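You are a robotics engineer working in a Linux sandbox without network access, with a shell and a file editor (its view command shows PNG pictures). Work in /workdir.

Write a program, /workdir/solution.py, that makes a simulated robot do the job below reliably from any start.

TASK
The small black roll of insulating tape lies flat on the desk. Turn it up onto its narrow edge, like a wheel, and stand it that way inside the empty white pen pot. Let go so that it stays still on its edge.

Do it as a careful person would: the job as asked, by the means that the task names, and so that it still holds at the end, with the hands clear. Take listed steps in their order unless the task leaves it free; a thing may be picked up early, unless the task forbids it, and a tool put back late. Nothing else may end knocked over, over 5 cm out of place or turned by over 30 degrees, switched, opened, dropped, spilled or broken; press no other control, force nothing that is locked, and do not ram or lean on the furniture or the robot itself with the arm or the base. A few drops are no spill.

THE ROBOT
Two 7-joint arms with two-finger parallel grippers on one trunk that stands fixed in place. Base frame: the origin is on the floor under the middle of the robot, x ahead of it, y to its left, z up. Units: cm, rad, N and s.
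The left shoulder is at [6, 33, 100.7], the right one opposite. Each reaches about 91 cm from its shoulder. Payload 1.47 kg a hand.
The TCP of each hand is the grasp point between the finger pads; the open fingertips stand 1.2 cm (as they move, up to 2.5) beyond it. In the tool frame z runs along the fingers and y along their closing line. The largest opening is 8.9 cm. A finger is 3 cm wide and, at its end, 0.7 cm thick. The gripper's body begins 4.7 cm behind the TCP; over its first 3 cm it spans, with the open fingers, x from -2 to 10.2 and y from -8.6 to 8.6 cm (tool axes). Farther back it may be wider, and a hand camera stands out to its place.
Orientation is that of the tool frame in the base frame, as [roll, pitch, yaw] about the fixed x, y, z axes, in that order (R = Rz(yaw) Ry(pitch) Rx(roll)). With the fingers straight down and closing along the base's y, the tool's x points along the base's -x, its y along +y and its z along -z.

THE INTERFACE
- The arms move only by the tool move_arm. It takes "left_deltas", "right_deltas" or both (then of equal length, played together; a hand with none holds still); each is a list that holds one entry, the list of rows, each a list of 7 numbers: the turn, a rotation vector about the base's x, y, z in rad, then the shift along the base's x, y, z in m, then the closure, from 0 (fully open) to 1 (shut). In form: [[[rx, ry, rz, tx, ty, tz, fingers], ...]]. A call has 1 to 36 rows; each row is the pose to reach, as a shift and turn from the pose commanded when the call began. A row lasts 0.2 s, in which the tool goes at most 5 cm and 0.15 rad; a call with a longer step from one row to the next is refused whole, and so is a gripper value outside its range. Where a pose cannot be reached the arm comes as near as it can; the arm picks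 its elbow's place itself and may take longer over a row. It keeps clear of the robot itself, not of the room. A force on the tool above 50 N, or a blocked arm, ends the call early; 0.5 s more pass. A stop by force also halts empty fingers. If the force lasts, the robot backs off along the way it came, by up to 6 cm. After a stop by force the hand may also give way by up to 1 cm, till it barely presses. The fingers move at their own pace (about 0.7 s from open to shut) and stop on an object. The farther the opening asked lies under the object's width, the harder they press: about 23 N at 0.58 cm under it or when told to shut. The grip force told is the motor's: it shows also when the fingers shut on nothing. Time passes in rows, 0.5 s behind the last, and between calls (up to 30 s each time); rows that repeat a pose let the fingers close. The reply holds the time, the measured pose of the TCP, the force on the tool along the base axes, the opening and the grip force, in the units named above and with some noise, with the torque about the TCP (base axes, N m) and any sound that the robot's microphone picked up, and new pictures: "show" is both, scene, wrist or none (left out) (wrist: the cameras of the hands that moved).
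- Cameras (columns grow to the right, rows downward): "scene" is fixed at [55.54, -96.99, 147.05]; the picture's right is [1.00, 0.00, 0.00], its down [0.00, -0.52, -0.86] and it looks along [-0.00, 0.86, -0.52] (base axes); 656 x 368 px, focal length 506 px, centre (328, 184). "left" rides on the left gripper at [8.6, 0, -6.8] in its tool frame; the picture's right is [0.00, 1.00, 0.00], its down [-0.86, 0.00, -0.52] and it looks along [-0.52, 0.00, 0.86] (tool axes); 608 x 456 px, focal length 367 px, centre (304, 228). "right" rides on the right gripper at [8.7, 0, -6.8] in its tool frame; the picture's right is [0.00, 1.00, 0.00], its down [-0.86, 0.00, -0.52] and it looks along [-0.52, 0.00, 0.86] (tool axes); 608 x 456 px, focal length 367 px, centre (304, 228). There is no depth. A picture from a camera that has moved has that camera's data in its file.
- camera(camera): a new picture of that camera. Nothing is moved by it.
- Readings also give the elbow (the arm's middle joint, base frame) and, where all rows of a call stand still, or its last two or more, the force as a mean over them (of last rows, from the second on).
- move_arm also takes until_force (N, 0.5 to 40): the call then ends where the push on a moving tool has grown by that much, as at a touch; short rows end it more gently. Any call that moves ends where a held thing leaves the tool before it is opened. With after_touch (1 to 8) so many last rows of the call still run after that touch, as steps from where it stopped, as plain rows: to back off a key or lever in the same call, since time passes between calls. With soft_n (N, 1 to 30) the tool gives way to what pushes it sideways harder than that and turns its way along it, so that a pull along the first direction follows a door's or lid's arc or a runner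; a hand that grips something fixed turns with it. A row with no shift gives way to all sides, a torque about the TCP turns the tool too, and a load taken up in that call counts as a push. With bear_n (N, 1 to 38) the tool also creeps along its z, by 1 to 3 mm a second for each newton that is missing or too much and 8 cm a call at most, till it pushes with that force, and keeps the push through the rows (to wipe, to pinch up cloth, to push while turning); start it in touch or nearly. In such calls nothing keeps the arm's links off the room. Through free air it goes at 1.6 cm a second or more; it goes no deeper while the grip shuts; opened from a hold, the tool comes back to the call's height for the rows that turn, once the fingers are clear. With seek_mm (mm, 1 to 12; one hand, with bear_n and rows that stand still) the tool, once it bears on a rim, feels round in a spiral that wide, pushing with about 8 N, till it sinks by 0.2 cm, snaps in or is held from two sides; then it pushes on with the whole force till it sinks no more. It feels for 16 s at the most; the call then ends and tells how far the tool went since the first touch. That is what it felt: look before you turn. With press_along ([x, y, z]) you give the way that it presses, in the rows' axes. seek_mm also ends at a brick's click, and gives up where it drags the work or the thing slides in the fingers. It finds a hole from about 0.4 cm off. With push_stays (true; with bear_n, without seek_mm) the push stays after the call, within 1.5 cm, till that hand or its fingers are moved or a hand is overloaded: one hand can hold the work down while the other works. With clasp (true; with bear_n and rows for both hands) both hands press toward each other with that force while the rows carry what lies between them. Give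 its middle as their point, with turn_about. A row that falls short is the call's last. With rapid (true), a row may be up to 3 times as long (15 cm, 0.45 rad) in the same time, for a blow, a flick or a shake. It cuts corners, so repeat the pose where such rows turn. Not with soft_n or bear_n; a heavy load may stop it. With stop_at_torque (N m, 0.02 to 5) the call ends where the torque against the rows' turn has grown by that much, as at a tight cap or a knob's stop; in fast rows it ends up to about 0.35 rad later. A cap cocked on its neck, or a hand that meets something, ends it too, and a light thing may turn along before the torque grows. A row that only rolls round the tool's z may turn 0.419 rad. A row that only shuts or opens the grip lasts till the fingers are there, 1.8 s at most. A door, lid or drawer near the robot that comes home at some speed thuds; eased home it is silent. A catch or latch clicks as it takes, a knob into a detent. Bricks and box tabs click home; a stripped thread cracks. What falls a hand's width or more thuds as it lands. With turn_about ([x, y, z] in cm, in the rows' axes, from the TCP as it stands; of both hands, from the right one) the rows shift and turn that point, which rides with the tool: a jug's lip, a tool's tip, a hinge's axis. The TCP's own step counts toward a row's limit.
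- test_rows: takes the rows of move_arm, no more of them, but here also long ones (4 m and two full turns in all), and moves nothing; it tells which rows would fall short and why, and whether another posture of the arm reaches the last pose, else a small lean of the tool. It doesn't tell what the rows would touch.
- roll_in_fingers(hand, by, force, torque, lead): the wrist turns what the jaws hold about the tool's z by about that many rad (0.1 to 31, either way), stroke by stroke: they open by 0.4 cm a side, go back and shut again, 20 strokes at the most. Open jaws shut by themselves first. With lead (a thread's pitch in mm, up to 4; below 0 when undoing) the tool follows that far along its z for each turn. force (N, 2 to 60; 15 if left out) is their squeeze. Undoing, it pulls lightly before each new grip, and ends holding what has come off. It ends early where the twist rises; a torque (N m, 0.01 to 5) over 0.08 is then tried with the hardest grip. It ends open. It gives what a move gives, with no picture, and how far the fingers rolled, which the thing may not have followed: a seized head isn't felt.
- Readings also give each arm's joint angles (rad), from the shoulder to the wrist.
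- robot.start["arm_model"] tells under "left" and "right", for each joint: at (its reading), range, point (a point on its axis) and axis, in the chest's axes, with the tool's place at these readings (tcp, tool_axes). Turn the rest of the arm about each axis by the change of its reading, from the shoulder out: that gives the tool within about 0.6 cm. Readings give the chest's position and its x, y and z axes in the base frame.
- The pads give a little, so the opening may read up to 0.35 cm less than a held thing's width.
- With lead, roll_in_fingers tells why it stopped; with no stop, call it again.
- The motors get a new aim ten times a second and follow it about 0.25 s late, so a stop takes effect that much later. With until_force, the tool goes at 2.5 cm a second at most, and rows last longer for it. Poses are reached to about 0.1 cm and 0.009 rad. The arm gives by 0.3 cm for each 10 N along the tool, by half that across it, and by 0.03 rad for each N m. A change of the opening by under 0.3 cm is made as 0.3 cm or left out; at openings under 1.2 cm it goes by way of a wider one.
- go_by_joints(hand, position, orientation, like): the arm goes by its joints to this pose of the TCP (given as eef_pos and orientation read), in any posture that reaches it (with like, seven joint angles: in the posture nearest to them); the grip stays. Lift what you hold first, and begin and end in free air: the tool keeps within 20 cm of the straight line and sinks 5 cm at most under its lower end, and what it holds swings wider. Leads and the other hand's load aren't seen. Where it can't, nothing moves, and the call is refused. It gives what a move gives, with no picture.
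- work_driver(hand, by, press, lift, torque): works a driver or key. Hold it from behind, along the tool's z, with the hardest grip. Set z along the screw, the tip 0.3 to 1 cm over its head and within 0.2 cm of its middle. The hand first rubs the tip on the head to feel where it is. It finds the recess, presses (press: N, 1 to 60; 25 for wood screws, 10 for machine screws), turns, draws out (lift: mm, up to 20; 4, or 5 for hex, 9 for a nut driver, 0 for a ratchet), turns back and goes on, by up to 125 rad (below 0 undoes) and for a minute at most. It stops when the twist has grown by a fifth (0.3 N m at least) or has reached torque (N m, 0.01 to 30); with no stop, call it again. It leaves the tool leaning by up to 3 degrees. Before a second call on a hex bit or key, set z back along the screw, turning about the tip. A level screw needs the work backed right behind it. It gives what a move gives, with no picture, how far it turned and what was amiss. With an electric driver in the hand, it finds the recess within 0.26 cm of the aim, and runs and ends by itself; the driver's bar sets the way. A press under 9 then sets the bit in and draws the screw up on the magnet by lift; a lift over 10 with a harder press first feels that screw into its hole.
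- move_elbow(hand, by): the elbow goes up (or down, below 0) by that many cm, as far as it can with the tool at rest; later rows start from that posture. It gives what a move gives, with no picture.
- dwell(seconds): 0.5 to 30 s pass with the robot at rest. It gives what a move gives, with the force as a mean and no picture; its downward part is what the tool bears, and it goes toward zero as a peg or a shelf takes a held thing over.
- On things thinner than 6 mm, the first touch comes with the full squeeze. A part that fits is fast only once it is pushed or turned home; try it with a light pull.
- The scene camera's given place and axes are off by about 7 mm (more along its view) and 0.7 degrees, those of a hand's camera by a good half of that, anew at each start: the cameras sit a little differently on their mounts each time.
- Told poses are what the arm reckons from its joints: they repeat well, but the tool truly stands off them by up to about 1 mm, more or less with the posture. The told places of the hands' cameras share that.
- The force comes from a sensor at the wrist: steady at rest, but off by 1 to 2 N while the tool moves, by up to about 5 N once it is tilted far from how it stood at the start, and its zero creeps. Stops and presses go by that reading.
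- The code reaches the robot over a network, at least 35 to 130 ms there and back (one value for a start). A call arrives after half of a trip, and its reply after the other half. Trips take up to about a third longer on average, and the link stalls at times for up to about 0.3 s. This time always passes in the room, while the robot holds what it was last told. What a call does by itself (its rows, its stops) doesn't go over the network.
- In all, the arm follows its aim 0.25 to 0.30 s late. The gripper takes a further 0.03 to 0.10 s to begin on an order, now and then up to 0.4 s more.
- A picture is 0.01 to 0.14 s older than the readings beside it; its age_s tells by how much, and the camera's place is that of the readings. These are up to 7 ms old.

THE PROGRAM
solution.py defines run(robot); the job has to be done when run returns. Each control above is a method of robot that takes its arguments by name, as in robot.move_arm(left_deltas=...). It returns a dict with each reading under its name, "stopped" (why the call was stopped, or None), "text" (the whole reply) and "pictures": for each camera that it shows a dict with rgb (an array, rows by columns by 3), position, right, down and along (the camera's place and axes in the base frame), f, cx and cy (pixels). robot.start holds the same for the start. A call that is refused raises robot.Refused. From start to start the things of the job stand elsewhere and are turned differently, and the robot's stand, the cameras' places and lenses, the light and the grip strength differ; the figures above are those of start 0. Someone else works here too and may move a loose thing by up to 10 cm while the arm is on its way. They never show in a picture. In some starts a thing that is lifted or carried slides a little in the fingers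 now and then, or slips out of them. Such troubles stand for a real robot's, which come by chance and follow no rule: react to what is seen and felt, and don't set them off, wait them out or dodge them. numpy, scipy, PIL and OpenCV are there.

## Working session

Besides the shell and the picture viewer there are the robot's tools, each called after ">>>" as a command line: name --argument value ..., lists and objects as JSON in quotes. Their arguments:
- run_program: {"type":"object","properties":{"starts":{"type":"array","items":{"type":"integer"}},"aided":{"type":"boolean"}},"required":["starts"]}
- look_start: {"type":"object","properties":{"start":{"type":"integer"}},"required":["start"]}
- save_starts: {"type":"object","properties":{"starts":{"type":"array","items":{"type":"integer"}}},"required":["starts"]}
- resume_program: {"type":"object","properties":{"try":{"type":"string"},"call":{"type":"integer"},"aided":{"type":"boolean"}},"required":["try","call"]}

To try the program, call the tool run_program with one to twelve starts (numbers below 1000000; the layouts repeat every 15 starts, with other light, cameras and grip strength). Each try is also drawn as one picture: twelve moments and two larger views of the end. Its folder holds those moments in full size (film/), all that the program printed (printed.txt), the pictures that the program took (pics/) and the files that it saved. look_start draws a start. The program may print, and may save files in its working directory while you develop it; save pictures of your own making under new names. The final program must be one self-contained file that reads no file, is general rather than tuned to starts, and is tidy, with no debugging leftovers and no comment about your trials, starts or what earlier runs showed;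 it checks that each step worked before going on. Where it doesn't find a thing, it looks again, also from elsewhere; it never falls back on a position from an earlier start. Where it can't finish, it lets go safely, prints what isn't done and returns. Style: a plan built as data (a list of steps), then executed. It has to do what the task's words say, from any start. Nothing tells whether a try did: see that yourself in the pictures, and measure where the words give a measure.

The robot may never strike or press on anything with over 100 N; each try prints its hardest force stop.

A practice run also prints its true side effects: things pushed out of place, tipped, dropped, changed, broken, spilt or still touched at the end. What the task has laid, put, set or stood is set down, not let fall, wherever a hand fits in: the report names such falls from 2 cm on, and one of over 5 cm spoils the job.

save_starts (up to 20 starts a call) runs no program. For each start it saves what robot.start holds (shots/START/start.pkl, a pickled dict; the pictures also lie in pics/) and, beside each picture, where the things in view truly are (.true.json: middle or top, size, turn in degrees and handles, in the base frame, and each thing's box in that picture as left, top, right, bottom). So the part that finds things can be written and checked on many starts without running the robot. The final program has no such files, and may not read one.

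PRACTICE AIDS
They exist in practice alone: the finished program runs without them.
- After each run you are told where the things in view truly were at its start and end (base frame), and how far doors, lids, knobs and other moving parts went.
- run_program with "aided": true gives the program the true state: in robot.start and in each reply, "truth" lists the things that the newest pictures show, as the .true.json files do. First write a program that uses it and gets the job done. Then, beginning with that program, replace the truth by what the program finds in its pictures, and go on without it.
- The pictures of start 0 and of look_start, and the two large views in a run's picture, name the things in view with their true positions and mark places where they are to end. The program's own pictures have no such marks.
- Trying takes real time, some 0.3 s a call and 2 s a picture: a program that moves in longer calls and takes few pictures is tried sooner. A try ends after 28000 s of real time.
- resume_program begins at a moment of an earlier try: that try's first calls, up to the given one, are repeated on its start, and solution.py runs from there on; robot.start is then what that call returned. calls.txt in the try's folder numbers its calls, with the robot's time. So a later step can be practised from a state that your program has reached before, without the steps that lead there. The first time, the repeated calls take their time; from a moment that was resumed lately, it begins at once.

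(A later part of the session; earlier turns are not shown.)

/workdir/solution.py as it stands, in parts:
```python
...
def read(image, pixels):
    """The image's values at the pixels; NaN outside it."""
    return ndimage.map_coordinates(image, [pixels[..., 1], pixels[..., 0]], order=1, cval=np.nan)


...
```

```bash
cd /workdir && sed -n 520,1000p solution.py
```

```text
    """For each place: how much a white hoop shows at the pot's height, over a white floor."""
    size = int(1.6 * view.f / np.median(norm(feet - view.position))) | 1
    hoops = cv2.morphologyEx(view.white, cv2.MORPH_TOPHAT, cv2.getStructuringElement(cv2.MORPH_ELLIPSE, (size, size)))
    whiteness = (np.clip((view.white / (view.rgb.max(2) + 1) - 0.7) / 0.12, 0, 1)
                 * np.clip((view.white - 100) / 50, 0, 1))
    rim = feet[:, None] + (POT_HEIGHT - POT_BAND / 2) * UP + (POT_RADIUS + POT_MOUTH) / 2 * spokes(UP, 20)
    floor = feet[:, None] + POT_FLOOR * UP + np.vstack([radius * spokes(UP, 6) for radius in (1.5, 3.2)])
    return (np.nan_to_num(view.sample(np.clip(hoops / 25, 0, 1) * whiteness, rim)).mean(1)
            * np.nan_to_num(view.sample(whiteness, floor)).mean(1))


def find_pot(views, desk, last_seen=None):
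    """The middle of the pot's foot; None if no view shows it."""
    low, high = ((35, -55), (105, 55)) if last_seen is None else (last_seen[:2] - 14, last_seen[:2] + 14)
    grid = np.mgrid[low[0]:high[0]:0.3, low[1]:high[1]:0.3].reshape(2, -1).T
    feet = np.column_stack([grid, np.full(len(grid), desk)])
    places, weights = [], []
    for view in views:
        likeness = pot_likeness(view, feet)
        guesses = [feet[np.argmax(likeness)]] if likeness.max() > 0.3 else []
        for guess in guesses + ([] if last_seen is None else [last_seen]):
            distance = norm(guess + POT_HEIGHT * UP - view.position)
            reaches = [*np.geomspace(max(7, 0.8 * view.f / distance), 2, 4), 2]
            frame, share = align(pot_outline, Pose(guess, np.eye(3)), [view], "white", [3, 3, 0.1] + LEVEL, reaches)
            if share > 0.55 and len(pot_outline(frame, view)) > 40:
                places.append(frame.p)
                weights.append((share - 0.5) / distance ** 3 * (1 if view.exact else 0.1))
    if not places:
        return None
    agreeing = norm(np.array(places) - places[np.argmax(weights)]) < 1.5
    return np.average(places, 0, weights * agreeing)


def lined_up(view, pot):
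    """The view, shifted so that it shows the pot where that is known to stand."""
    seen, view = find_pot([view], pot[2], pot), copy(view)
    if seen is not None and norm(seen - pot) < 1.5:
        view.position = view.position + pot - seen
    return view


def dark_patch(view, pot):
    """Middle, length and breadth of what is dark in the pot, seen from above; None if it is empty."""
    grid = np.moveaxis(np.mgrid[-4:4:0.05, -4:4:0.05], 0, -1)
    inside = norm(grid) < POT_MOUTH - 0.2
    light = view.sample(view.red, pot + (POT_FLOOR + ROLL_RADIUS) * UP + grid @ np.eye(3)[:2])
    dark = ndimage.binary_opening(inside & (light < 0.55 * np.nanpercentile(light[inside], 90)), iterations=5)
    if dark.mean() < 0.05:
        return None
    middle, sides, _ = cv2.minAreaRect(grid[dark].astype(np.float32))
    return pot[:2] + middle, max(sides), min(sides)


# ---------------------------------------------------------------- free space

def pot_gap(pot, points):
    beside = norm(points[..., :2] - pot[:2]) - POT_RADIUS
    above = points[..., 2] - pot[2] - POT_HEIGHT
    return np.hypot(np.maximum(beside, 0), np.maximum(above, 0)) + np.minimum(np.maximum(beside, above), 0)


def hand_gap(pose, opening, held, points):
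    """Distance from the points to a hand with its wrist and what it holds."""
    boxes = hand_boxes(opening) + [((-5.5, 5.5), (-5.5, 5.5), (-32.0, -18.0))]
    if held is not None:
        extent = ROLL_RADIUS * np.sqrt(1.001 - held.axis ** 2) + ROLL_WIDTH / 2 * np.abs(held.axis)
        boxes.append(np.column_stack([held.centre - extent, held.centre + extent]))
    local, gap = (points - pose.p) @ pose.R, np.inf
    for box in np.sort(boxes, 2):
        beyond = np.maximum(box[:, 0] - local, local - box[:, 1])
        gap = np.minimum(gap, norm(np.maximum(beyond, 0)) + np.minimum(beyond.max(-1), 0))
    return gap


class Room:
    """What stands on the desk, carved from the pictures: space in front of bare desk is empty."""

    ORIGIN = np.array([25.0, -70.0])
    SHAPE = (95, 140, 45)
    CLUTTER_HEIGHT = 19
    OVERHANG = 4.0     # of a thing, beyond the patch of desk that it hides from all sides
    SPECK = 25         # lumps of up to so many cells are remains of the carving

    def __init__(self, views, desk, known):
        """`known` lists (centre, radius) of things that are not to count as clutter."""
        self.desk, self.obstacles = desk, []
        cells = np.moveaxis(np.indices(self.SHAPE[:2] + (self.CLUTTER_HEIGHT,)), 0, -1)
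        cells = cells + np.append(self.ORIGIN, desk)
        around = np.vstack([np.append(centre[:2], desk) + (radius + gap) * spokes(UP, 24)
                            for centre, radius in known for gap in (2, 4, 6)])
        empty = np.zeros(cells.shape[:3], bool)
        for view in views:
            empty |= view.sample(bare_desk(view, around), cells) > 0.9
        to_known = np.min([norm(cells[:, :, 0, :2] - centre[:2]) - radius for centre, radius in known], 0)
        labels = ndimage.label(ndimage.binary_opening(empty[:, :, 0] | (to_known < 2.5), iterations=2))[0]
        bare = np.isin(labels, labels[to_known < 0])
        before_desk = np.cumsum(bare, 0) == 0
        covered = ndimage.binary_opening(~bare & ~before_desk, np.ones((2, 2)))
        near_clutter = (ndimage.distance_transform_edt(~covered) <= self.OVERHANG) & (to_known > 1)
        filled = np.zeros(self.SHAPE, bool)
        filled[:, :, :self.CLUTTER_HEIGHT] = ~empty & near_clutter[..., None]
        lumps = ndimage.label(filled, np.ones((3, 3, 3)))[0]
        filled &= (np.bincount(lumps.ravel()) > self.SPECK)[lumps]
        # Chair backs may stand before the desk, so that space counts as filled up to their height.
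        filled[ndimage.distance_transform_edt(before_desk) > 6, :10] = True
        self.distance = ndimage.distance_transform_edt(~filled) - 0.5
        self.bare_radius = ndimage.distance_transform_edt(bare)

    def including(self, gap, *thing):
        """The same room with one more obstacle, whose distance from points is gap(*thing, points)."""
        room = copy(self)
        room.obstacles = self.obstacles + [partial(gap, *thing)]
        return room

    def index(self, points):
        corner = np.append(self.ORIGIN, self.desk)[:points.shape[-1]]
        return np.moveaxis(points - corner, -1, 0)

    def bare_round(self, points):
        """The radius of bare desk, free of obstacles too, under the points."""
        radius = ndimage.map_coordinates(self.bare_radius, self.index(points[..., :2]), order=1)
        feet = points[..., :2] @ np.eye(3)[:2] + self.desk * UP
        return np.minimum.reduce([radius] + [obstacle(feet) for obstacle in self.obstacles])

    def bare_spots(self, count):
        """Places ahead of the robot with much bare desk round them."""
        spots = np.array(list(product(np.arange(48.0, 85, 3), np.arange(-20.0, 21, 5), [self.desk])))
        return spots[np.argsort(0.05 * norm(spots[:, :2]) - np.minimum(self.bare_round(spots), 9))[:count]]

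    def gap(self, points):
        clutter = ndimage.map_coordinates(self.distance, self.index(points), order=1, mode="nearest")
        return np.minimum.reduce([clutter] + [obstacle(points) for obstacle in self.obstacles])

    def clearance(self, arm, joints, opening, held=None):
        """The least gap round hand, forearm and held roll; only the fingers may near the desk."""
        tool, pivots, _ = arm.forward(joints)
        boxes = hand_boxes(opening)
        front, body = box_points(boxes[:4]), box_points(boxes[4:])
        if held is not None:
            front = np.vstack([front, held.centre + (ROLL_RADIUS + 0.5) * spokes(held.axis, 12)])
        front, body, wrist = (tool.p[:, None] + part @ np.swapaxes(tool.R, 1, 2)
                              for part in (front, body, np.outer([-21, -26], UP)))
        forearm = pivots[:, 4:5] + np.linspace(0, 0.6, 4)[:, None] * (pivots[:, 3:4] - pivots[:, 4:5])
        links = np.concatenate([wrist, forearm], 1)
        return np.minimum.reduce([self.gap(front).min(1), self.gap(body).min(1), self.gap(links).min(1) - 6.0,
                                  body[..., 2].min(1) - self.desk + 0.5, links[..., 2].min(1) - self.desk - 6.0])


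# ---------------------------------------------------------------- choice of poses

Choice = namedtuple("Choice", "merit pose")

HOVER = 7.0                                   # over a grasp, for a close look
POT_HOVER = POT_HEIGHT - POT_FLOOR + 2.0      # over the pose at the pot's floor
IN_MOUTH = POT_HOVER - ROLL_RADIUS - 2.5      # likewise, with the roll's middle just under the rim
STAND_OFF = 5.0                               # behind a grasp from the side
POUR_LEAN, POUR_ANGLE = 60, 160               # of the hand that tips a fallen roll out of the pot


def rate(room, arm, stages, opening, held=None, ample=3.5, wrist=0.0):
    """Merit of candidates that pass through all stages (stacked poses); -inf where one can't be used.

    Gaps count up to `ample`, and the last joint had best stand near `wrist`.
    """
    solved = [arm.solve(stage) for stage in stages]
    slack = np.min([slack for _, slack in solved], 0)
    wrists = np.array([joints[:, 6] for joints, _ in solved])
    in_reach = (slack > 0.05) & (np.abs(np.diff(wrists, axis=0)) < 2.0).all(0)
    gap = np.full(len(slack), -np.inf)
    if in_reach.any():
        gap[in_reach] = np.min([room.clearance(arm, joints[in_reach], opening, held) for joints, _ in solved], 0)
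    merit = np.minimum(gap, 1.5) * 2 + np.minimum(gap, ample) + 5 * np.minimum(slack, 0.35)
    return np.where(gap > 0.6, merit - 0.4 * np.abs(wrists[0] - wrist), -np.inf)


def best(poses, merit):
    index = int(np.argmax(merit))
    return Choice(merit[index], Pose(poses.p[index], poses.R[index]))


def usable(choice, trouble):
    require(np.isfinite(choice.merit), trouble)
    return choice.pose


def deepest_entry(R):
    """How far the TCP may sink under the pot's rim before a knuckle nears it."""
    return -NECK * R[2, 2] - KNUCKLE_WIDTH / 2 * abs(R[2, 0])


def face_hold(lean):
    """Where the roll sits in a hand that is to enter the pot with that lean."""
    R = leaning(0, lean)
    below = POT_HEIGHT - POT_FLOOR - ROLL_RADIUS - deepest_entry(R) + GRIP_RESERVE
    return Roll(R.T @ [0.02 * lean - NECK * R[0, 2], 0, -below], np.array([0.0, 1.0, 0.0]))


def placing(centre, held, R):
    """The pose with these axes that brings the held roll's centre to that place."""
    return Pose(centre - R @ held.centre, R)


def lean_of(R):
    return np.degrees(np.arcsin(R[..., 2, 0]))


def heading_of(way):
    return np.degrees(np.arctan2(way[1], way[0]))


def diameter_grasp(roll, heading, lean):
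    """The pose whose pads close across the lying roll's diameter, just clear of what it lies on."""
    R = leaning(heading, lean)
    corner = (0.2 - ROLL_WIDTH / 2) * UP - 1.5 * (1 - lean / 55) * turn(UP, heading)[:, 0]
    upper = roll.axis * np.sign(roll.axis[2])
    tilt = turn(unit(np.cross(UP, upper)), np.degrees(np.arccos(min(upper[2], 1))))
    return Pose(roll.centre + tilt @ (corner + R @ [1.5, 0, -fingertip(2 * ROLL_RADIUS)]), tilt @ R)


def choose_diameter_grasp(room, arm, roll):
    options = list(product(range(-180, 180, 5), np.arange(10, 51, 2.5)))
    poses = stacked([diameter_grasp(roll, *option) for option in options])
    merit = rate(room, arm, [poses, raised(poses, HOVER)], PICK_OPENING)
    heading, lean = np.array(options).T
    merit -= 0.02 * np.abs(lean - 25) + 0.012 * np.abs(heading + 75 * arm.side)
    finger_heights = poses.p[:, 2:] + poses.R[:, 2] @ box_points(hand_boxes(2 * ROLL_RADIUS)[:4]).T
    return best(poses, np.where(finger_heights.min(1) > room.desk - 0.5, merit, -np.inf))


def hook(roll, heading, lean):
    """The pose with a corner of the shut fingertips in the middle of the lying roll's hole."""
    R, slope = leaning(heading, lean), np.tan(np.radians(lean))
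    top = roll.centre + ROLL_WIDTH / 2 * roll.axis * np.sign(roll.axis[2])
    corner = top + HOOK_DEPTH * ((slope - 1 / slope) / 2 * turn(UP, heading)[:, 0] - UP)
    return Pose(corner + R @ [1.5, 0, -fingertip(0)], R)


def open_pulls(room, roll):
    """Shifts that slide the roll over bare desk, those first that end near the robot and in the open."""
    pulls = np.vstack([length * spokes(UP, 16) for length in (5, 9, 14)])
    bare = room.bare_round(roll.centre + np.linspace(0.2, 1, 8)[:, None, None] * pulls)
    merit = np.minimum(bare[-1], 10) - 0.3 * pulls[:, 0] - 0.3 * norm(pulls)
    return [pulls[index] for index in np.argsort(-merit) if bare[:, index].min() > ROLL_RADIUS + 0.5]


def choose_hook(room, arm, roll, pull):
    poses = stacked([hook(roll, *option) for option in product(range(-180, 180, 6), range(25, 66, 5))])
    track = [shifted(poses, share * pull) for share in np.linspace(0, 1, 5)]
    merit = (rate(room, arm, track + [raised(track[-1], HOVER)], 0)
             + 0.3 * rate(room, arm, [raised(poses, HOVER)], FACE_OPENING))
    return best(poses, merit - 0.03 * np.abs(lean_of(poses.R) - 35))


def choose_face_grasp(room, arm, roll, hold):
    """The pose that takes the standing roll by its faces, so that it sits in the hand as `hold`."""
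    poses = stacked([placing(roll.centre, hold, leaning(heading_of(roll.axis) + quarter, lean))
                     for quarter, lean in product((90, -90), range(-50, 51, 5))])
    merit = rate(room, arm, [poses, raised(poses, HOVER)], FACE_OPENING)
    return best(poses, merit - 0.02 * np.abs(lean_of(poses.R) - 10))


def choose_entry(room, arm, pot, held=None):
    """The pose at the pot's floor, for the roll as it is held or else as it had best be held."""
    poses = stacked([placing(pot + (POT_FLOOR + ROLL_RADIUS) * UP, held or face_hold(lean), leaning(heading, lean))
                     for heading, lean in product(range(-180, 180, 10), range(-24, 25, 3))])
    merit = rate(room, arm, [poses, raised(poses, POT_HOVER + 1)], RELEASE_OPENING)
    to_rim = (pot[2] + POT_HEIGHT - poses.p[:, 2:]) / poses.R[:, 2, 2:]
    off_axis = norm((poses.p + to_rim * poses.R[:, :, 2] - pot)[:, :2])
    merit += 1.5 * np.abs(poses.R[:, 1, 1]) - 0.06 * np.abs(lean_of(poses.R)) - 3 * off_axis ** 2
    return best(poses, np.where(off_axis < 0.8, merit, -np.inf))


def beside_pot(start, above, held):
    """Poses from which the roll crosses the rim face first and still aslant, so that it can't roll off if it falls."""
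    roll = to_base(above, held)
    away = (to_base(start, held).centre - roll.centre) * [1, 1, 0]
    centre = roll.centre + (POT_RADIUS + ROLL_WIDTH) * np.sign(away @ roll.axis) * roll.axis
    turns = Rotation.from_rotvec(np.outer([0.35, 0.5, 0.65, 1], turn_between(start.R, above.R))).as_matrix()
    return [placing(centre, held, R @ start.R) for R in turns if norm(away) > POT_RADIUS]


def free_side(held):
    """The way from the held roll's centre to the part of its rim that the fingers leave free."""
    outward = unit(np.cross([0, 1, 0], held.axis))
    return outward * np.sign(outward[0])


def levelling(held):
    """Tool axes with which a roll held across its diameter is level, its free side toward +x."""
    upper, side = held.axis * -np.sign(held.axis[2]), free_side(held)
    return np.array([side, np.cross(upper, side), upper])


def taking_pose(giving, held, hold, flip):
    """The pose that takes the giving hand's roll by its free side, so that it sits as `hold`."""
    outward, across = giving.R @ free_side(held), flip * giving.R @ held.axis
    inward = unit(hold.centre - (fingertip(ROLL_WIDTH) - 1.5) * UP)
    R = (np.column_stack([-outward, across, np.cross(-outward, across)])
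         @ np.array([inward, hold.axis, np.cross(inward, hold.axis)]))
    return placing(to_base(giving, held).centre, hold, R)


def choose_meeting(room, giver, taker, held, entry):
    """Poses of both arms: low over bare desk, with the roll's free side tipped up to the taker."""
    hold = face_hold(lean_of(entry.R))
    giving, taking, centres = [], [], []
    for spot, height, swing, tip, flip in product(room.bare_spots(20), (8, 12, 17), (-20, 0, 20), (30, 45), (1, -1)):
        R = turn(UP, swing - 90 * giver.side) @ turn([0, 1, 0], -tip) @ levelling(held)
        centres.append(spot + height * UP)
        giving.append(placing(centres[-1], held, R))
        taking.append(taking_pose(giving[-1], held, hold, flip))
    giving, taking, centres = stacked(giving), stacked(taking), np.array(centres)
    merit = (rate(room, giver, [giving], FULL_OPENING, held)
             + rate(room, taker, [taking, backed(taking, STAND_OFF)], FACE_OPENING, wrist=taker.solve(entry)[0][0, 6]))
    merit += 0.4 * np.minimum(room.bare_round(centres), 10) - 0.15 * centres[:, 2] - 0.03 * norm(centres - entry.p)
    merit += 3 * np.minimum(-giving.R[:, 2, 2], -taking.R[:, 2, 2]) - 0.003 * centres[:, 1] ** 2
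    return best(giving, merit), best(taking, merit)


def choose_set_down(room, arm, held):
    """The pose in which the held roll rests on bare desk: on its edge if held by its faces, else flat."""
    by_faces = abs(held.axis[1]) > 0.5
    R, height = (leaning(0, 15), ROLL_RADIUS) if by_faces else (levelling(held), ROLL_WIDTH / 2)
    poses = stacked([placing(spot + height * UP, held, turn(UP, heading) @ R)
                     for spot, heading in product(room.bare_spots(20), range(-90, 91, 30))])
    merit = rate(room, arm, [poses, raised(poses, HOVER)], PICK_OPENING, held)
    return best(poses, merit + 0.3 * np.minimum(room.bare_round(poses.p), 10))


def choose_pour(room, arm, pot):
    """A grasp round the pot's wall, and the poses in which that hand tips the pot out just over bare desk."""
    rims = np.vstack([POT_RADIUS * spokes(UP, 24) + height * UP for height in (0, POT_HEIGHT)])
    grasp = backed(Pose(0.72 * POT_HEIGHT * UP, leaning(0, POUR_LEAN)), 0.6)
    body = np.vstack([(rims - grasp.p) @ grasp.R, box_points(hand_boxes(2 * POT_RADIUS))])
    tracks, landings = [], []
    for side in (1, -1):
        turns = [rolled(grasp, angle).R for angle in np.linspace(0, side * POUR_ANGLE, 9)]
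        heights = [0.8 - (body @ R[2]).min() for R in turns]
        for heading, spot in product(range(-120, 121, 15), room.bare_spots(40)):
            swing = turn(UP, heading)
            taking = Pose(pot + swing @ grasp.p, swing @ grasp.R)
            tracks.append([backed(taking, STAND_OFF), taking]
                          + [Pose(spot + height * UP, swing @ R) for height, R in zip(heights, turns)])
            landings.append(spot + 7 * unit((swing @ turns[-1] @ grasp.R[2]) * [1, 1, 0]))
    stages = [stacked(stage) for stage in zip(*tracks)]
    carried = (stages[-1].p - pot) * [1, 1, 0]
    merit = (rate(room, arm, stages[:2] + stages[2::2], FULL_OPENING) - 0.15 * norm(carried)
             - arm.side * stages[1].R[:, 1, 2]
             + 0.8 * np.minimum(room.including(pot_gap, pot).bare_round(np.array(landings)), 10))
    bare = room.bare_round(pot + np.linspace(0.2, 1, 6)[:, None, None] * carried)
    merit = np.where((bare.min(0) > POT_RADIUS + 1) & (bare[-1] > 2 * POT_RADIUS), merit, -np.inf)
    return best(stages[1], merit), tracks[np.argmax(merit)][2:]


def looking(eye, heading, slant):
    """The pose whose camera stands at `eye` and looks toward `heading`, `slant` degrees off straight down."""
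    R = leaning(heading, slant + CAMERA_TILT)
    return Pose(eye - R @ CAMERA_PLACE, R)


def choose_watch_post(room, arm, pot, aside, tried):
    """A pose from which the camera sees the pot and what hangs over it, about `aside` cm to the arm's side."""
    eyes = np.array(list(product(range(46, 80, 6), arm.side * np.arange(6, 45, 5), room.desk + np.array([31, 37, 43]))))
    sights = pot + POT_HEIGHT * UP - eyes
    slants = np.degrees(np.arctan2(norm(sights[:, :2]), -sights[:, 2]))
    poses = stacked([looking(eye, heading_of(sight), slant - 16) for eye, sight, slant in zip(eyes, sights, slants)])
    merit = rate(room, arm, [poses], FULL_OPENING, ample=8)
    merit += 0.5 * np.minimum(arm.side * eyes[:, 1] - aside, 0) + 2 * np.abs(unit(sights[:, :2])[:, 1])
    merit += 0.5 * np.minimum(room.gap(eyes + np.linspace(0.2, 0.7, 6)[:, None, None] * sights).min(0), 5)
    merit -= 0.1 * norm(sights) + 0.1 * np.abs(slants - 44)
    for pose in tried:
        merit -= 6 * (norm(poses.p - pose.p) < 9)
    return best(poses, merit)


def choose_look_into(room, arm, pot, wrist):
    """A pose with the camera on the pot's axis."""
    poses = stacked([looking(pot + height * UP, heading, slant)
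                     for height, heading, slant in product((26, 30), range(-180, 180, 20), (-20, -10, 0))])
    return best(poses, rate(room, arm, [poses], FULL_OPENING, wrist=wrist) - 0.1 * poses.p[:, 2])


# ---------------------------------------------------------------- moving

Way = namedtuple("Way", "spare poses joints")      # spare: by how much it is clearer than it has to be


def find_way(room, arm, start, goal, opening, held):
    """The way to the goal with the least lift that keeps well clear, else the clearest one."""
    ways = []
    heights = sorted(product((0, 4, 8, 13, 18), repeat=2), key=sum)
    for turn_last, (lift, arrival) in product((False, True), heights):
        over_goal = raised(goal, arrival)
        corners = stacked([start, raised(start, lift)] + [Pose(over_goal.p, start.R)] * turn_last + [over_goal, goal])
        joints, slack = arm.solve(corners)
        if (lift and slack[1] < 0) or (turn_last and slack[2] < 0) or (arrival and slack[-2] < 0):
            continue
        counts = np.abs(np.diff(joints, axis=0)).max(1) / 0.05 + norm(np.diff(corners.p, axis=0)) / 3 + 2
        path, line = (np.vstack([np.linspace(a, b, int(n)) for a, b, n in zip(ends, ends[1:], counts)])
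                      for ends in (joints, corners.p))
        poses = arm.forward(path)[0]
        line_path, slack = arm.solve(Pose(line, poses.R))
        if slack.min() > 0 and np.abs(np.diff(line_path, axis=0)).max() < 0.3:
            path, poses = line_path, Pose(line, poses.R)
        gaps = room.clearance(arm, path, opening, held)
        sag = min(start.p[2], goal.p[2], room.desk + 10) - poses.p[:, 2].min()
        gap, at_ends = min(gaps.min(), 4 - sag), min(gaps[0], max(gaps[-1], 0.8))
        ways.append(Way(gap - min(0.5, at_ends - 0.5), poses, path))
        if gap >= min(2.5, at_ends - 0.3):
            break
    return max(ways, key=lambda way: way.spare)


def eased(rows):
    """Shares of a way, one a row, that start and end gently and never exceed 1 / rows a row."""
    count = int(np.ceil(rows)) + 3
    speeds = np.minimum(np.minimum(np.arange(1, count + 1), np.arange(count, 0, -1)) / 4, 1)
    return np.cumsum(speeds) / speeds.sum()


def paced(poses, step):
    """Rows along the stacked poses, of at most `step` cm each."""
    lengths = np.maximum(norm(np.diff(poses.p, axis=0)) / step, norm(turn_between(poses.R[:-1], poses.R[1:])) / 0.11)
    marks = np.append(0, np.cumsum(lengths + 1e-6))
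    stops = np.minimum(eased(marks[-1]) * marks[-1], marks[-1])
    places = np.column_stack([np.interp(stops, marks, poses.p[:, k]) for k in range(3)])
    return [Pose(p, R) for p, R in zip(places, Slerp(marks, Rotation.from_matrix(poses.R))(stops).as_matrix())]


class Rig:
    """Moves and pictures, with the latest readings."""

    def __init__(self, robot):
        self.robot, self.readings = robot, robot.start
        self.arms = {hand: Arm(robot.start, hand) for hand in HANDS}
        self.asked = {hand: self.opening(hand) for hand in HANDS}
        self.mounts, self.views, self.finger_views = {}, [], []
        self.tool_in_camera = {}
        for hand in HANDS:
            view, tool = View(hand, robot.start["pictures"][hand], {}), self.pose(hand)
            self.tool_in_camera[hand] = Pose(view.axes @ (tool.p - view.position), view.axes @ tool.R)

    def pose(self, hand):
        return Pose(np.array(self.readings[hand + "_eef_pos"], float),
                    Rotation.from_euler("xyz", self.readings[hand + "_orientation"]).as_matrix())

    def opening(self, hand):
        return self.readings[hand + "_opening"]

    def joints(self, hand):
        return np.array(self.readings[hand + "_joint angles"], float)

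    def grips(self, hand, width):
        return self.asked[hand] == 0 and abs(self.opening(hand) - width) < 0.5

    def view(self, name, picture):
        view = View(name, picture, {hand: (self.pose(hand), self.opening(hand)) for hand in HANDS})
        if name in HANDS:
            p, R = self.tool_in_camera[name]
            view.hands[name] = (Pose(view.position + p @ view.axes, view.axes.T @ R), self.opening(name))
        self.views.append(view.mount(self.mounts.get(name)))
        return view

    def look(self, name):
        return self.view(name, self.robot.camera(camera=name)["pictures"][name])

    def calibrated_look(self, hand):
        """A picture past the empty fingers, from which the camera's mount is learnt as well."""
        self.finger_views.append(self.look(hand))
        mount = find_mount([view for view in self.finger_views if view.name == hand][-5:])
        if mount is not None:
            self.mounts[hand] = mount
            for view in self.views:
                view.mount(self.mounts.get(view.name))
        return self.finger_views[-1]

    def wait(self, seconds):
        self.readings = self.robot.dwell(seconds=seconds)

    def follow(self, hand, poses, **options):
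        """Run through the poses, one a row; tells whether the hand got through without a stop."""
```

```bash
cd /workdir && sed -n 1000,1501p solution.py
```

```text
        """Run through the poses, one a row; tells whether the hand got through without a stop."""
        closure = float(np.clip(1 - self.asked[hand] / FULL_OPENING, 0, 1))
        for first in range(0, len(poses), 36):
            start = self.pose(hand)
            rows = [turn_between(start.R, pose.R).tolist() + ((pose.p - start.p) / 100).tolist() + [closure]
                    for pose in poses[first:first + 36]]
            self.readings = self.robot.move_arm(**{hand + "_deltas": [rows]}, **options)
            if self.readings["stopped"]:
                return False
        return True

    def move(self, hand, poses, step):
        require(self.follow(hand, paced(poses, step)), f"the {hand} hand was stopped: {self.readings['stopped']}")
        pose = self.pose(hand)
        require(norm(pose.p - poses.p[-1]) < 1 and norm(turn_between(pose.R, poses.R[-1])) < 0.1,
                f"the {hand} hand fell short of its pose")

    def straight(self, hand, goal, step=1.5):
        self.move(hand, stacked([self.pose(hand), goal]), step)

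    def feel(self, hand, goal, force, step=0.5):
        """Go straight for the goal, but only till a touch; tells how far short of it the hand ends."""
        self.follow(hand, paced(stacked([self.pose(hand), goal]), step), until_force=force)
        return norm(self.pose(hand).p - goal.p)

    def swing(self, hand, way, step):
        """Follow the way in stretches, between which a sinking elbow is raised again."""
        turned = np.append(0, np.cumsum(np.abs(np.diff(way.joints, axis=0)).max(1)))
        cuts = np.searchsorted(turned, np.linspace(0, turned[-1], int(turned[-1] / 0.8) + 2)[1:-1])
        for first, last in zip([0, *cuts], [*cuts, len(turned) - 1]):
            self.move(hand, Pose(way.poses.p[first:last + 1], way.poses.R[first:last + 1]), step)
            elbows = self.arms[hand].forward(np.array([way.joints[last], self.joints(hand)]))[1][:, 3]
            if elbows[0, 2] - elbows[1, 2] > 1.5:
                self.readings = self.robot.move_elbow(hand=hand, by=float(elbows[0, 2] - elbows[1, 2]))

    def fingers(self, hand, opening):
        self.asked[hand] = opening
        self.follow(hand, [self.pose(hand)] * 3)

    def take_posture(self, hand, pose):
        """Go to the pose by the joints, into the posture that all poses are chosen for."""
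        self.readings = self.robot.go_by_joints(
            hand=hand, position=pose.p.tolist(), orientation=Rotation.from_matrix(pose.R).as_euler("xyz").tolist(),
            like=self.arms[hand].solve(pose)[0][0].tolist())
        require(not self.readings["stopped"], f"the {hand} hand was stopped: {self.readings['stopped']}")


# ---------------------------------------------------------------- the job

ON_DESK, BY_DIAMETER, BY_FACES = "on the desk", "held across its diameter", "held by its faces"
IN_POT, FALLEN_IN_POT, POT_IN_HAND = "in the pot", "fallen over in the pot", "in or beside the held pot"

# Where the hands look from: ahead of and beside the things' middle, turned inward, and leaning.
LOOKOUTS = [(2, 16, 0, 40), (-8, 17, 25, 40), (0, 30, 55, 55), (-14, 14, 0, 50), (-10, 30, -15, 45)]


class Job:
    """What is known about the desk, and the steps that act on it."""

    def __init__(self, robot):
        self.rig = Rig(robot)
        self.arms = self.rig.arms
        self.overviews = [self.rig.view(name, picture) for name, picture in robot.start["pictures"].items()]
        self.desk = self.room = self.roll = self.pot = None
        self.hand = None          # the hand that is to take, or holds, the roll
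        self.held = None          # the roll in that hand's tool frame
        self.goal = None          # the pose that the working hand is closing in on
        self.way_out = None       # (hand, pose) to return to from a tight place
        self.lookouts = cycle(LOOKOUTS)
        self.place = ON_DESK      # where the roll is thought to be while no hand holds it
        self.tipping = None       # the poses through which the pot is emptied
        self.blind_posts = []     # watch posts from which the pot was not seen

    # ---- helpers

    @property
    def helper(self):
        return OTHER[self.hand]

    def state(self):
        """Where the roll is."""
        if self.held is None or self.rig.asked[self.hand] > 0 or self.rig.opening(self.hand) < 1:
            return self.place
        return BY_FACES if abs(self.held.axis[1]) > 0.5 else BY_DIAMETER

    def load(self, hand):
        return self.held if hand == self.hand else None

    def room_with_pot(self):
        return self.room.including(pot_gap, self.pot)

    def way(self, hand, goal):
        rig, other = self.rig, OTHER[hand]
        room = self.room_with_pot().including(hand_gap, rig.pose(other), rig.opening(other), self.load(other))
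        return find_way(room, self.arms[hand], rig.pose(hand), goal, rig.opening(hand), self.load(hand))

    def travel(self, hand, goal):
        way = self.way(hand, goal)
        require(way.spare > 0, f"the {hand} hand has no clear way")
        self.rig.swing(hand, way, 3.5 if self.load(hand) is None else 2.0)

    def park(self, hand, goal):
        """Travel to a pose in free air, and untwist the arm there if it needs that."""
        self.travel(hand, goal)
        if abs(self.rig.joints(hand)[2]) > 1.5:
            self.rig.take_posture(hand, goal)

    def spread_hands(self, ahead, aside, inward, lean):
        """Bring both hands high over the desk, on either side of the things."""
        seen = [place for place in (self.roll and self.roll.centre, self.pot) if place is not None]
        x, y, _ = np.mean(seen or [self.arms["left"].shoulder * [1, 0, 1] + [60, 0, 0]], 0)
        z = self.rig.pose("left").p[2] if self.desk is None else self.desk + 28
        goals = {hand: Pose(np.array([np.clip(x, 60, 72) + ahead, np.clip(y, -6, 6) + aside * arm.side, z]),
                            leaning(-inward * arm.side, lean)) for hand, arm in self.arms.items()}
        if self.room is None:
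            for hand in sorted(HANDS, key=lambda hand: -y * self.arms[hand].side):
                self.rig.take_posture(hand, goals[hand])
        else:
            for hand in sorted(HANDS, key=lambda hand: -self.way(hand, goals[hand]).spare):
                self.park(hand, goals[hand])

    def look_round(self):
        """Pictures from the next lookout."""
        self.spread_hands(*next(self.lookouts))
        for hand in HANDS:
            if self.rig.opening(hand) < FULL_OPENING - 0.3:
                self.rig.fingers(hand, FULL_OPENING)
        return [self.rig.calibrated_look(hand) for hand in HANDS]

    def spot_things(self, views):
        """Look for the roll and the pot; tells whether the views show both."""
        roll = find_roll(views, self.room and self.desk)
        if roll is not None:
            self.roll = roll
            if self.room is None:
                self.desk = roll.centre[2] - ROLL_WIDTH / 2
        pot = None if self.desk is None else find_pot(views, self.desk)
        self.pot = self.pot if pot is None else pot
        return roll is not None and pot is not None

    def sight_pot(self, views):
        """Bring the pot's place up to date; tells whether the views show it."""
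        pot = find_pot(views, self.desk, self.pot)
        self.pot = self.pot if pot is None else pot
        return pot is not None

    def sight_roll(self):
        """Look closely at the loose roll, and move the goal along with it; tells by how much."""
        view = self.rig.calibrated_look(self.hand)
        roll = find_edge_on(self.roll, view) if stands(self.roll) else find_roll([view], self.desk)
        require(roll is not None, "the roll is no longer under the hand")
        if lies(roll) and abs(roll.centre[2] - ROLL_WIDTH / 2 - self.desk) < 0.6:
            self.desk = roll.centre[2] - ROLL_WIDTH / 2
        shift, self.roll = roll.centre - self.roll.centre, roll
        self.goal = shifted(self.goal, shift)
        return norm(shift)

    def sight_held(self, views):
        held = find_held(self.held, [view.from_hand(self.hand) for view in trusted(views)])
        require(held is not None, "the roll does not show between the fingers")
        self.held = held

    def post_helper(self, busy, aside):
        """Have the free hand watch the pot, clear of the poses at which the other one will be busy."""
        room = self.room_with_pot()
        for pose in busy:
            room = room.including(hand_gap, pose, FULL_OPENING, self.held)
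        arm = self.arms[self.helper]
        aside = max([aside] + [arm.side * pose.p[1] + 18 for pose in busy])
        post = choose_watch_post(room, arm, self.pot, aside, self.blind_posts)
        self.park(self.helper, usable(post, "the free hand has no place to watch from"))

    def best_entry(self, hand):
        return choose_entry(self.room, self.arms[hand], self.pot, self.load(hand))

    def choose_grasp(self, hand, roll):
        """That hand's grasp; its merit includes that of the entry into the pot that would follow."""
        room, arm = self.room_with_pot(), self.arms[hand]
        entry = self.best_entry(hand if stands(roll) else OTHER[hand])
        grasp = (choose_face_grasp(room, arm, roll, face_hold(lean_of(entry.pose.R))) if stands(roll)
                 else choose_diameter_grasp(room, arm, roll))
        return Choice(grasp.merit + entry.merit, grasp.pose)

    def can_grasp(self, roll):
        return any(np.isfinite(self.choose_grasp(hand, roll).merit) for hand in HANDS)

    def choose_pull(self):
        """A shift that brings the lying roll to where it can be grasped, with each hand's hook for it."""
        room = self.room_with_pot()
        for pull in open_pulls(room, self.roll) if abs(self.roll.axis[2]) > 0.9 else []:
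            hooks = {hand: choose_hook(room, arm, self.roll, pull) for hand, arm in self.arms.items()}
            if (any(np.isfinite(choice.merit) for choice in hooks.values())
                    and self.can_grasp(Roll(self.roll.centre + pull, UP))):
                return pull, hooks
        raise Setback("the roll or the pot is out of the hands' reach")

    def assign(self, choices):
        """Give the work to the hand with the better choice."""
        self.hand = max(HANDS, key=lambda hand: choices[hand].merit)
        self.goal = usable(choices[self.hand], "the roll or the pot is out of the hands' reach")

    def make_room(self, *poses):
        """Have the free hand stand well aside while the other one goes down to these poses."""
        self.post_helper([self.rig.pose(self.hand), *poses, *(raised(pose, 2 * HOVER) for pose in poses)], aside=26)

    def approach(self, opening):
        """Hover over the goal and look; tells whether the things are still where it was chosen for."""
        pot = self.pot
        self.rig.fingers(self.hand, opening)
        self.travel(self.hand, raised(self.goal, HOVER))
        self.sight_pot([self.rig.calibrated_look(self.helper)])
        return self.sight_roll() < 0.8 and norm(self.pot - pot) < 0.8

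    def in_pot(self, R):
        return placing(self.pot + (POT_FLOOR + ROLL_RADIUS) * UP, self.held, R)

    def back_out(self, step=1.0):
        if self.way_out is not None:
            self.rig.straight(*self.way_out, step)
            self.way_out = None

    # ---- steps

    def take_pot(self):
        pours = {hand: choose_pour(self.room, arm, self.pot) for hand, arm in self.arms.items()}
        self.assign({hand: grasp for hand, (grasp, _) in pours.items()})
        rig, hand, pot = self.rig, self.hand, self.pot
        self.tipping = pours[hand][1]
        self.make_room(self.goal, *self.tipping[::4])
        rig.fingers(hand, FULL_OPENING)
        self.travel(hand, backed(self.goal, STAND_OFF))
        pot_seen = self.sight_pot([rig.look(camera) for camera in HANDS])
        require(pot_seen and norm(self.pot - pot) < 1, "the pot has moved")
        self.goal = shifted(self.goal, self.pot - pot)
        self.way_out = (hand, backed(self.goal, STAND_OFF))
        rig.straight(hand, backed(self.goal, STAND_OFF - 0.5))
        require(rig.feel(hand, self.goal, force=4) < 0.3, "the fingers met something")
        rig.fingers(hand, 0)
        require(rig.grips(hand, 2 * POT_FOOT), "the fingers missed the pot")
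        self.place = POT_IN_HAND

    def tip_out(self):
        rig, hand, tipped = self.rig, self.hand, self.tipping[-1]
        rig.move(hand, stacked([self.goal, raised(self.goal, 0.8)] + self.tipping), step=0.7)
        rig.wait(2)
        toward_mouth = tipped.R @ self.goal.R[2]
        rig.straight(hand, shifted(tipped, -3 * toward_mouth), step=0.5)

    def put_pot_back(self):
        rig, hand = self.rig, self.hand
        start, self.place = rig.pose(hand), ON_DESK
        if rig.grips(hand, 2 * POT_FOOT):
            nearest = np.argmin([norm(turn_between(start.R, pose.R)) for pose in self.tipping])
            way = [start] + [raised(pose, 1.5) for pose in self.tipping[nearest::-1]] + [raised(self.goal, 0.8)]
            if rig.follow(hand, paced(stacked(way), 0.7)):
                rig.feel(hand, raised(self.goal, -0.5), force=3, step=0.2)
        if rig.grips(hand, 2 * POT_FOOT):
            rig.fingers(hand, FULL_OPENING)
        else:
            print("The pot has slipped out of the fingers.")
            self.way_out = (hand, raised(rig.pose(hand), POT_HEIGHT))
        self.back_out(step=0.5)

    def survey(self):
        if self.room is None:
            self.spot_things(self.overviews)
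        views = self.look_round()
        for _ in LOOKOUTS:
            views += self.look_round()
            if self.spot_things(views):
                break
        else:
            if not self.spot_things(views + [self.rig.look("scene")]):
                self.place = ON_DESK if self.room is None else IN_POT
                raise Setback("the pictures do not show both")
        self.room = Room(self.overviews + views[:6], self.desk,
                         [(self.roll.centre, ROLL_RADIUS), (self.pot, POT_RADIUS)])
        self.overviews = (self.overviews + views)[:3 + 2 * len(LOOKOUTS)]

    def pull_free(self):
        if self.can_grasp(self.roll):
            return
        pull, hooks = self.choose_pull()
        self.assign(hooks)
        self.make_room(self.goal, shifted(self.goal, pull))
        rig, hand = self.rig, self.hand
        require(self.approach(FACE_OPENING), "the things have moved")
        rig.fingers(hand, 0.1)
        self.way_out = (hand, raised(self.goal, HOVER))
        rig.straight(hand, raised(self.goal, HOOK_DEPTH + 1), step=1.0)
        require(rig.feel(hand, self.goal, force=4, step=0.3) < 0.3, "the fingers missed the roll's hole")
        rig.feel(hand, shifted(self.goal, pull), force=6)
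        self.way_out = (hand, raised(rig.pose(hand), HOVER))
        self.back_out()
        self.survey()

    def assign_hands(self):
        self.assign({hand: self.choose_grasp(hand, self.roll) for hand in HANDS})
        self.make_room(self.goal)

    def hover(self):
        for _ in range(3):
            if self.approach(FACE_OPENING if stands(self.roll) else PICK_OPENING):
                return
            self.goal = usable(self.choose_grasp(self.hand, self.roll), "the roll has moved out of this hand's reach")
        raise Setback("the things do not stay where they are seen")

    def pick_up(self):
        rig, hand = self.rig, self.hand
        self.way_out = (hand, raised(self.goal, HOVER))
        rig.straight(hand, raised(self.goal, 2.5), step=1.0)
        require(self.sight_roll() < 0.8, "the roll has moved")
        rig.straight(hand, raised(self.goal, 2.0))
        require(rig.feel(hand, self.goal, force=5) < 0.4, "the fingers met something on their way down")
        rig.fingers(hand, 0)
        require(rig.grips(hand, ROLL_WIDTH if stands(self.roll) else 2 * ROLL_RADIUS), "the fingers missed the roll")
        self.held = centred(to_tool(rig.pose(hand), self.roll))
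        self.back_out()

    def offer(self):
        self.sight_held([self.rig.look(self.hand)])
        self.sight_pot([self.rig.look(self.helper)])
        entry = usable(self.best_entry(self.helper), "the pot is out of the other hand's reach")
        giving, taking = choose_meeting(self.room_with_pot(), self.arms[self.hand], self.arms[self.helper],
                                        self.held, entry)
        self.travel(self.hand, usable(giving, "the hands have no place to meet"))
        self.rig.fingers(self.helper, FACE_OPENING)
        self.travel(self.helper, backed(taking.pose, STAND_OFF))

    def hand_over(self):
        rig, giver, taker = self.rig, self.hand, self.helper
        hold = face_hold(lean_of(self.best_entry(taker).pose.R))
        self.sight_held([rig.look(giver), rig.look(taker)])
        roll = to_base(rig.pose(giver), self.held)
        goal = taking_pose(rig.pose(giver), self.held, hold, np.sign(roll.axis @ rig.pose(taker).R[:, 1]))
        self.way_out = (taker, backed(goal, STAND_OFF))
        rig.straight(taker, backed(goal, 2.5), step=1.0)
        require(rig.feel(taker, goal, force=5) < 0.3, "the taking fingers met something")
        rig.fingers(taker, 0)
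        require(rig.grips(taker, ROLL_WIDTH), "the taking fingers missed the roll")
        self.hand, self.held = taker, centred(to_tool(rig.pose(taker), roll))
        rig.fingers(giver, FULL_OPENING)
        self.back_out()
        self.sight_held([rig.look(giver)])

    def make_way(self):
        self.post_helper([self.rig.pose(self.hand), raised(self.best_entry(self.hand).pose, POT_HOVER)], aside=0)
        if not self.sight_pot([self.rig.calibrated_look(self.helper)]):
            self.blind_posts.append(self.rig.pose(self.helper))
            require(self.sight_pot([self.rig.look(self.hand), self.rig.look("scene")]), "the pot is out of sight")

    def carry(self):
        for _ in range(3):
            entry = usable(self.best_entry(self.hand), "the hand cannot enter the pot as it holds the roll")
            above = raised(entry, POT_HOVER)
            for beside in beside_pot(self.rig.pose(self.hand), above, self.held):
                if self.arms[self.hand].solve(beside)[1][0] > 0.05 and self.way(self.hand, beside).spare > 0.5:
                    self.travel(self.hand, beside)
                    break
            self.travel(self.hand, above)
            views = [self.rig.look(hand) for hand in HANDS]
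            require(self.sight_pot(views), "the pot is no longer under the roll")
            self.sight_held([lined_up(view, self.pot) for view in views])
            self.goal = self.in_pot(entry.R)
            if norm(self.goal.p - entry.p) < 0.6:
                return
        raise Setback("the things do not stay where they are seen")

    def lower(self):
        rig, hand, goal = self.rig, self.hand, self.goal
        self.way_out = (hand, raised(goal, POT_HOVER))
        rig.straight(hand, raised(goal, POT_HOVER - 1))
        require(rig.feel(hand, raised(goal, IN_MOUTH), force=4) < 0.3, "the roll met the pot's rim")
        pot_seen = any(self.sight_pot([rig.look(camera)]) for camera in (hand, self.helper))
        require(pot_seen and norm(self.in_pot(goal.R).p - goal.p) < 1.2, "the pot is not round the roll")
        require(rig.feel(hand, raised(goal, 1.0), force=4) < 0.3, "the roll met something above the pot's floor")
        deepest = self.pot[2] + POT_HEIGHT - deepest_entry(goal.R) - 0.15
        rig.feel(hand, raised(goal, max(deepest - goal.p[2], -0.6)), force=2, step=0.1)
        require(rig.pose(hand).p[2] - goal.p[2] < 0.7, "the roll did not reach the pot's floor")

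    def let_go(self):
        rig, hand = self.rig, self.hand
        rig.fingers(hand, RELEASE_OPENING)
        require(rig.opening(hand) > ROLL_WIDTH + 0.3, "the fingers did not open")
        self.held, self.place = None, IN_POT
        rig.wait(1)
        rig.straight(hand, raised(rig.pose(hand), 2.5), step=0.3)
        self.back_out()

    def inspect(self):
        rig, hand = self.rig, self.hand
        rig.fingers(hand, FULL_OPENING)
        above = choose_look_into(self.room_with_pot(), self.arms[hand], self.pot, rig.joints(hand)[6])
        self.travel(hand, usable(above, "no camera can look into the pot"))
        last = None
        for _ in range(6):
            view = rig.look(hand)
            require(self.sight_pot([view]), "the pot is not under the camera")
            patch = dark_patch(view, self.pot)
            if patch is None:
                self.place = ON_DESK
                raise Setback("the roll is not in the pot")
            middle, length, breadth = patch
            if length < 1.5 * ROLL_RADIUS or breadth > 1.5 * ROLL_WIDTH:
                self.place = FALLEN_IN_POT
                raise Setback("the roll is not on its edge")
            if last is not None and norm(middle - last) < 0.1:
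                return
            last = middle
            rig.wait(2)
        raise Setback("the roll does not come to rest")

    def clear_hands(self):
        self.spread_hands(-10, 26, 0, 20)

    # ---- when a step fails

    def recover(self):
        """Let things settle, open what holds nothing, and leave any tight place."""
        self.rig.wait(1.5)
        if self.state() == POT_IN_HAND:
            self.put_pot_back()
        if self.held is not None and self.state() == ON_DESK:
            over_pot = norm((self.rig.pose(self.hand).p - self.pot)[:2]) < POT_RADIUS
            self.held, self.place = None, IN_POT if over_pot else ON_DESK
        for hand in HANDS:
            if self.rig.asked[hand] == 0 and self.load(hand) is None:
                self.rig.fingers(hand, self.rig.opening(hand) + 1.5)
        self.back_out()

    def set_down(self):
        """Put the held roll back on bare desk."""
        rig, hand = self.rig, self.hand
        goal = usable(choose_set_down(self.room_with_pot(), self.arms[hand], self.held), "no bare desk is in reach")
        self.make_room(goal)
        self.travel(hand, raised(goal, HOVER))
        self.way_out = (hand, raised(goal, HOVER))
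        rig.feel(hand, raised(goal, -1.5), force=3, step=0.3)
        rig.fingers(hand, rig.opening(hand) + 1.5)
        self.held = None
        self.back_out()


def centred(held):
    """The roll as shutting fingers leave it: midway between them, and square to their pads."""
    axis = np.array([0.0, 1.0, 0.0]) if abs(held.axis[1]) > 0.5 else unit(held.axis * [1, 0, 1])
    return Roll(held.centre * [1, 0, 1], axis)


# A step runs if the roll is as `state` says, and has to leave it in one of the states in `leaves`.
Step = namedtuple("Step", "name action state leaves")

PLAN = [
    Step("take hold of the pot", Job.take_pot, FALLEN_IN_POT, [POT_IN_HAND]),
    Step("tip the fallen roll out of the pot", Job.tip_out, POT_IN_HAND, [POT_IN_HAND]),
    Step("put the pot back", Job.put_pot_back, POT_IN_HAND, [ON_DESK]),
    Step("find the roll and the pot", Job.survey, ON_DESK, [ON_DESK]),
    Step("slide the roll into the open if it is hemmed in", Job.pull_free, ON_DESK, [ON_DESK]),
    Step("choose the hands", Job.assign_hands, ON_DESK, [ON_DESK]),
    Step("hover over the roll", Job.hover, ON_DESK, [ON_DESK]),
    Step("pick the roll up", Job.pick_up, ON_DESK, [BY_DIAMETER, BY_FACES]),
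    Step("tip the roll toward the other hand", Job.offer, BY_DIAMETER, [BY_DIAMETER]),
    Step("take the roll by its faces", Job.hand_over, BY_DIAMETER, [BY_FACES]),
    Step("make way and look at the pot", Job.make_way, BY_FACES, [BY_FACES]),
    Step("bring the roll upright over the pot", Job.carry, BY_FACES, [BY_FACES]),
    Step("lower the roll to the pot's floor", Job.lower, BY_FACES, [BY_FACES]),
    Step("let go", Job.let_go, BY_FACES, [IN_POT]),
    Step("see that the roll stands still on its edge", Job.inspect, IN_POT, [IN_POT]),
    Step("take the hands clear", Job.clear_hands, IN_POT, [IN_POT]),
]
MOST_SETBACKS = 12


def run(robot):
    job, index, setbacks = Job(robot), 0, []

    def attempt(name, action, leaves=None):
        try:
            action(job)
            require(leaves is None or job.state() in leaves, "the roll has left the fingers")
        except (Setback, robot.Refused) as trouble:
            print(f"Could not {name}: {trouble}.")
            return False
        return True

    while index < len(PLAN):
        step = PLAN[index]
        if step.state != job.state() or attempt(step.name, step.action, step.leaves):
            index += 1
            continue
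        setbacks.append(step)
        attempt("back out", Job.recover)
        giving_up = len(setbacks) > MOST_SETBACKS
        if job.held is not None and (giving_up or setbacks.count(step) % 3 == 0):
            if not attempt("set the roll down", Job.set_down):
                attempt("back out", Job.recover)
        index = [step.state for step in PLAN].index(job.state())
        if giving_up:
            attempt("take the hands clear", Job.clear_hands)
            print("Not done: " + "; ".join(left.name for left in PLAN[min(index, PLAN.index(step)):]) + ".")
            return
    print("Done: the roll stands on its edge in the pot.")
```

```bash
cd /workdir && python - <<'E'
import ast,re,collections
src=open('solution.py').read()
t=ast.parse(src)
names=[]
for n in ast.walk(t):
    if isinstance(n,(ast.FunctionDef,ast.ClassDef)): names.append(n.name)
    if isinstance(n,ast.Name) and isinstance(n.ctx,ast.Store): names.append(n.id)
    if isinstance(n,ast.Attribute) and isinstance(n.ctx,ast.Store): names.append(n.attr)
    if isinstance(n,ast.alias): names.append(n.asname or n.name)
loads=collections.Counter()
for n in ast.walk(t):
    if isinstance(n,ast.Name) and isinstance(n.ctx,ast.Load): loads[n.id]+=1
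    if isinstance(n,ast.Attribute) and isinstance(n.ctx,ast.Load): loads[n.attr]+=1
print(sorted({n for n in names if not loads[n]}))
# unused locals/args per function
for f in ast.walk(t):
    if isinstance(f,ast.FunctionDef):
        st={n.id for n in ast.walk(f) if isinstance(n,ast.Name) and isinstance(n.ctx,ast.Store)}|{a.arg for a in f.args.args}
        ld={n.id for n in ast.walk(f) if isinstance(n,ast.Name) and isinstance(n.ctx,ast.Load)}
        u=st-ld-{'_','self'}
        if u: print(f.name,u)
E
cp -r dev dev_bak3
```

```text
['_', '__init__', 'run']
```

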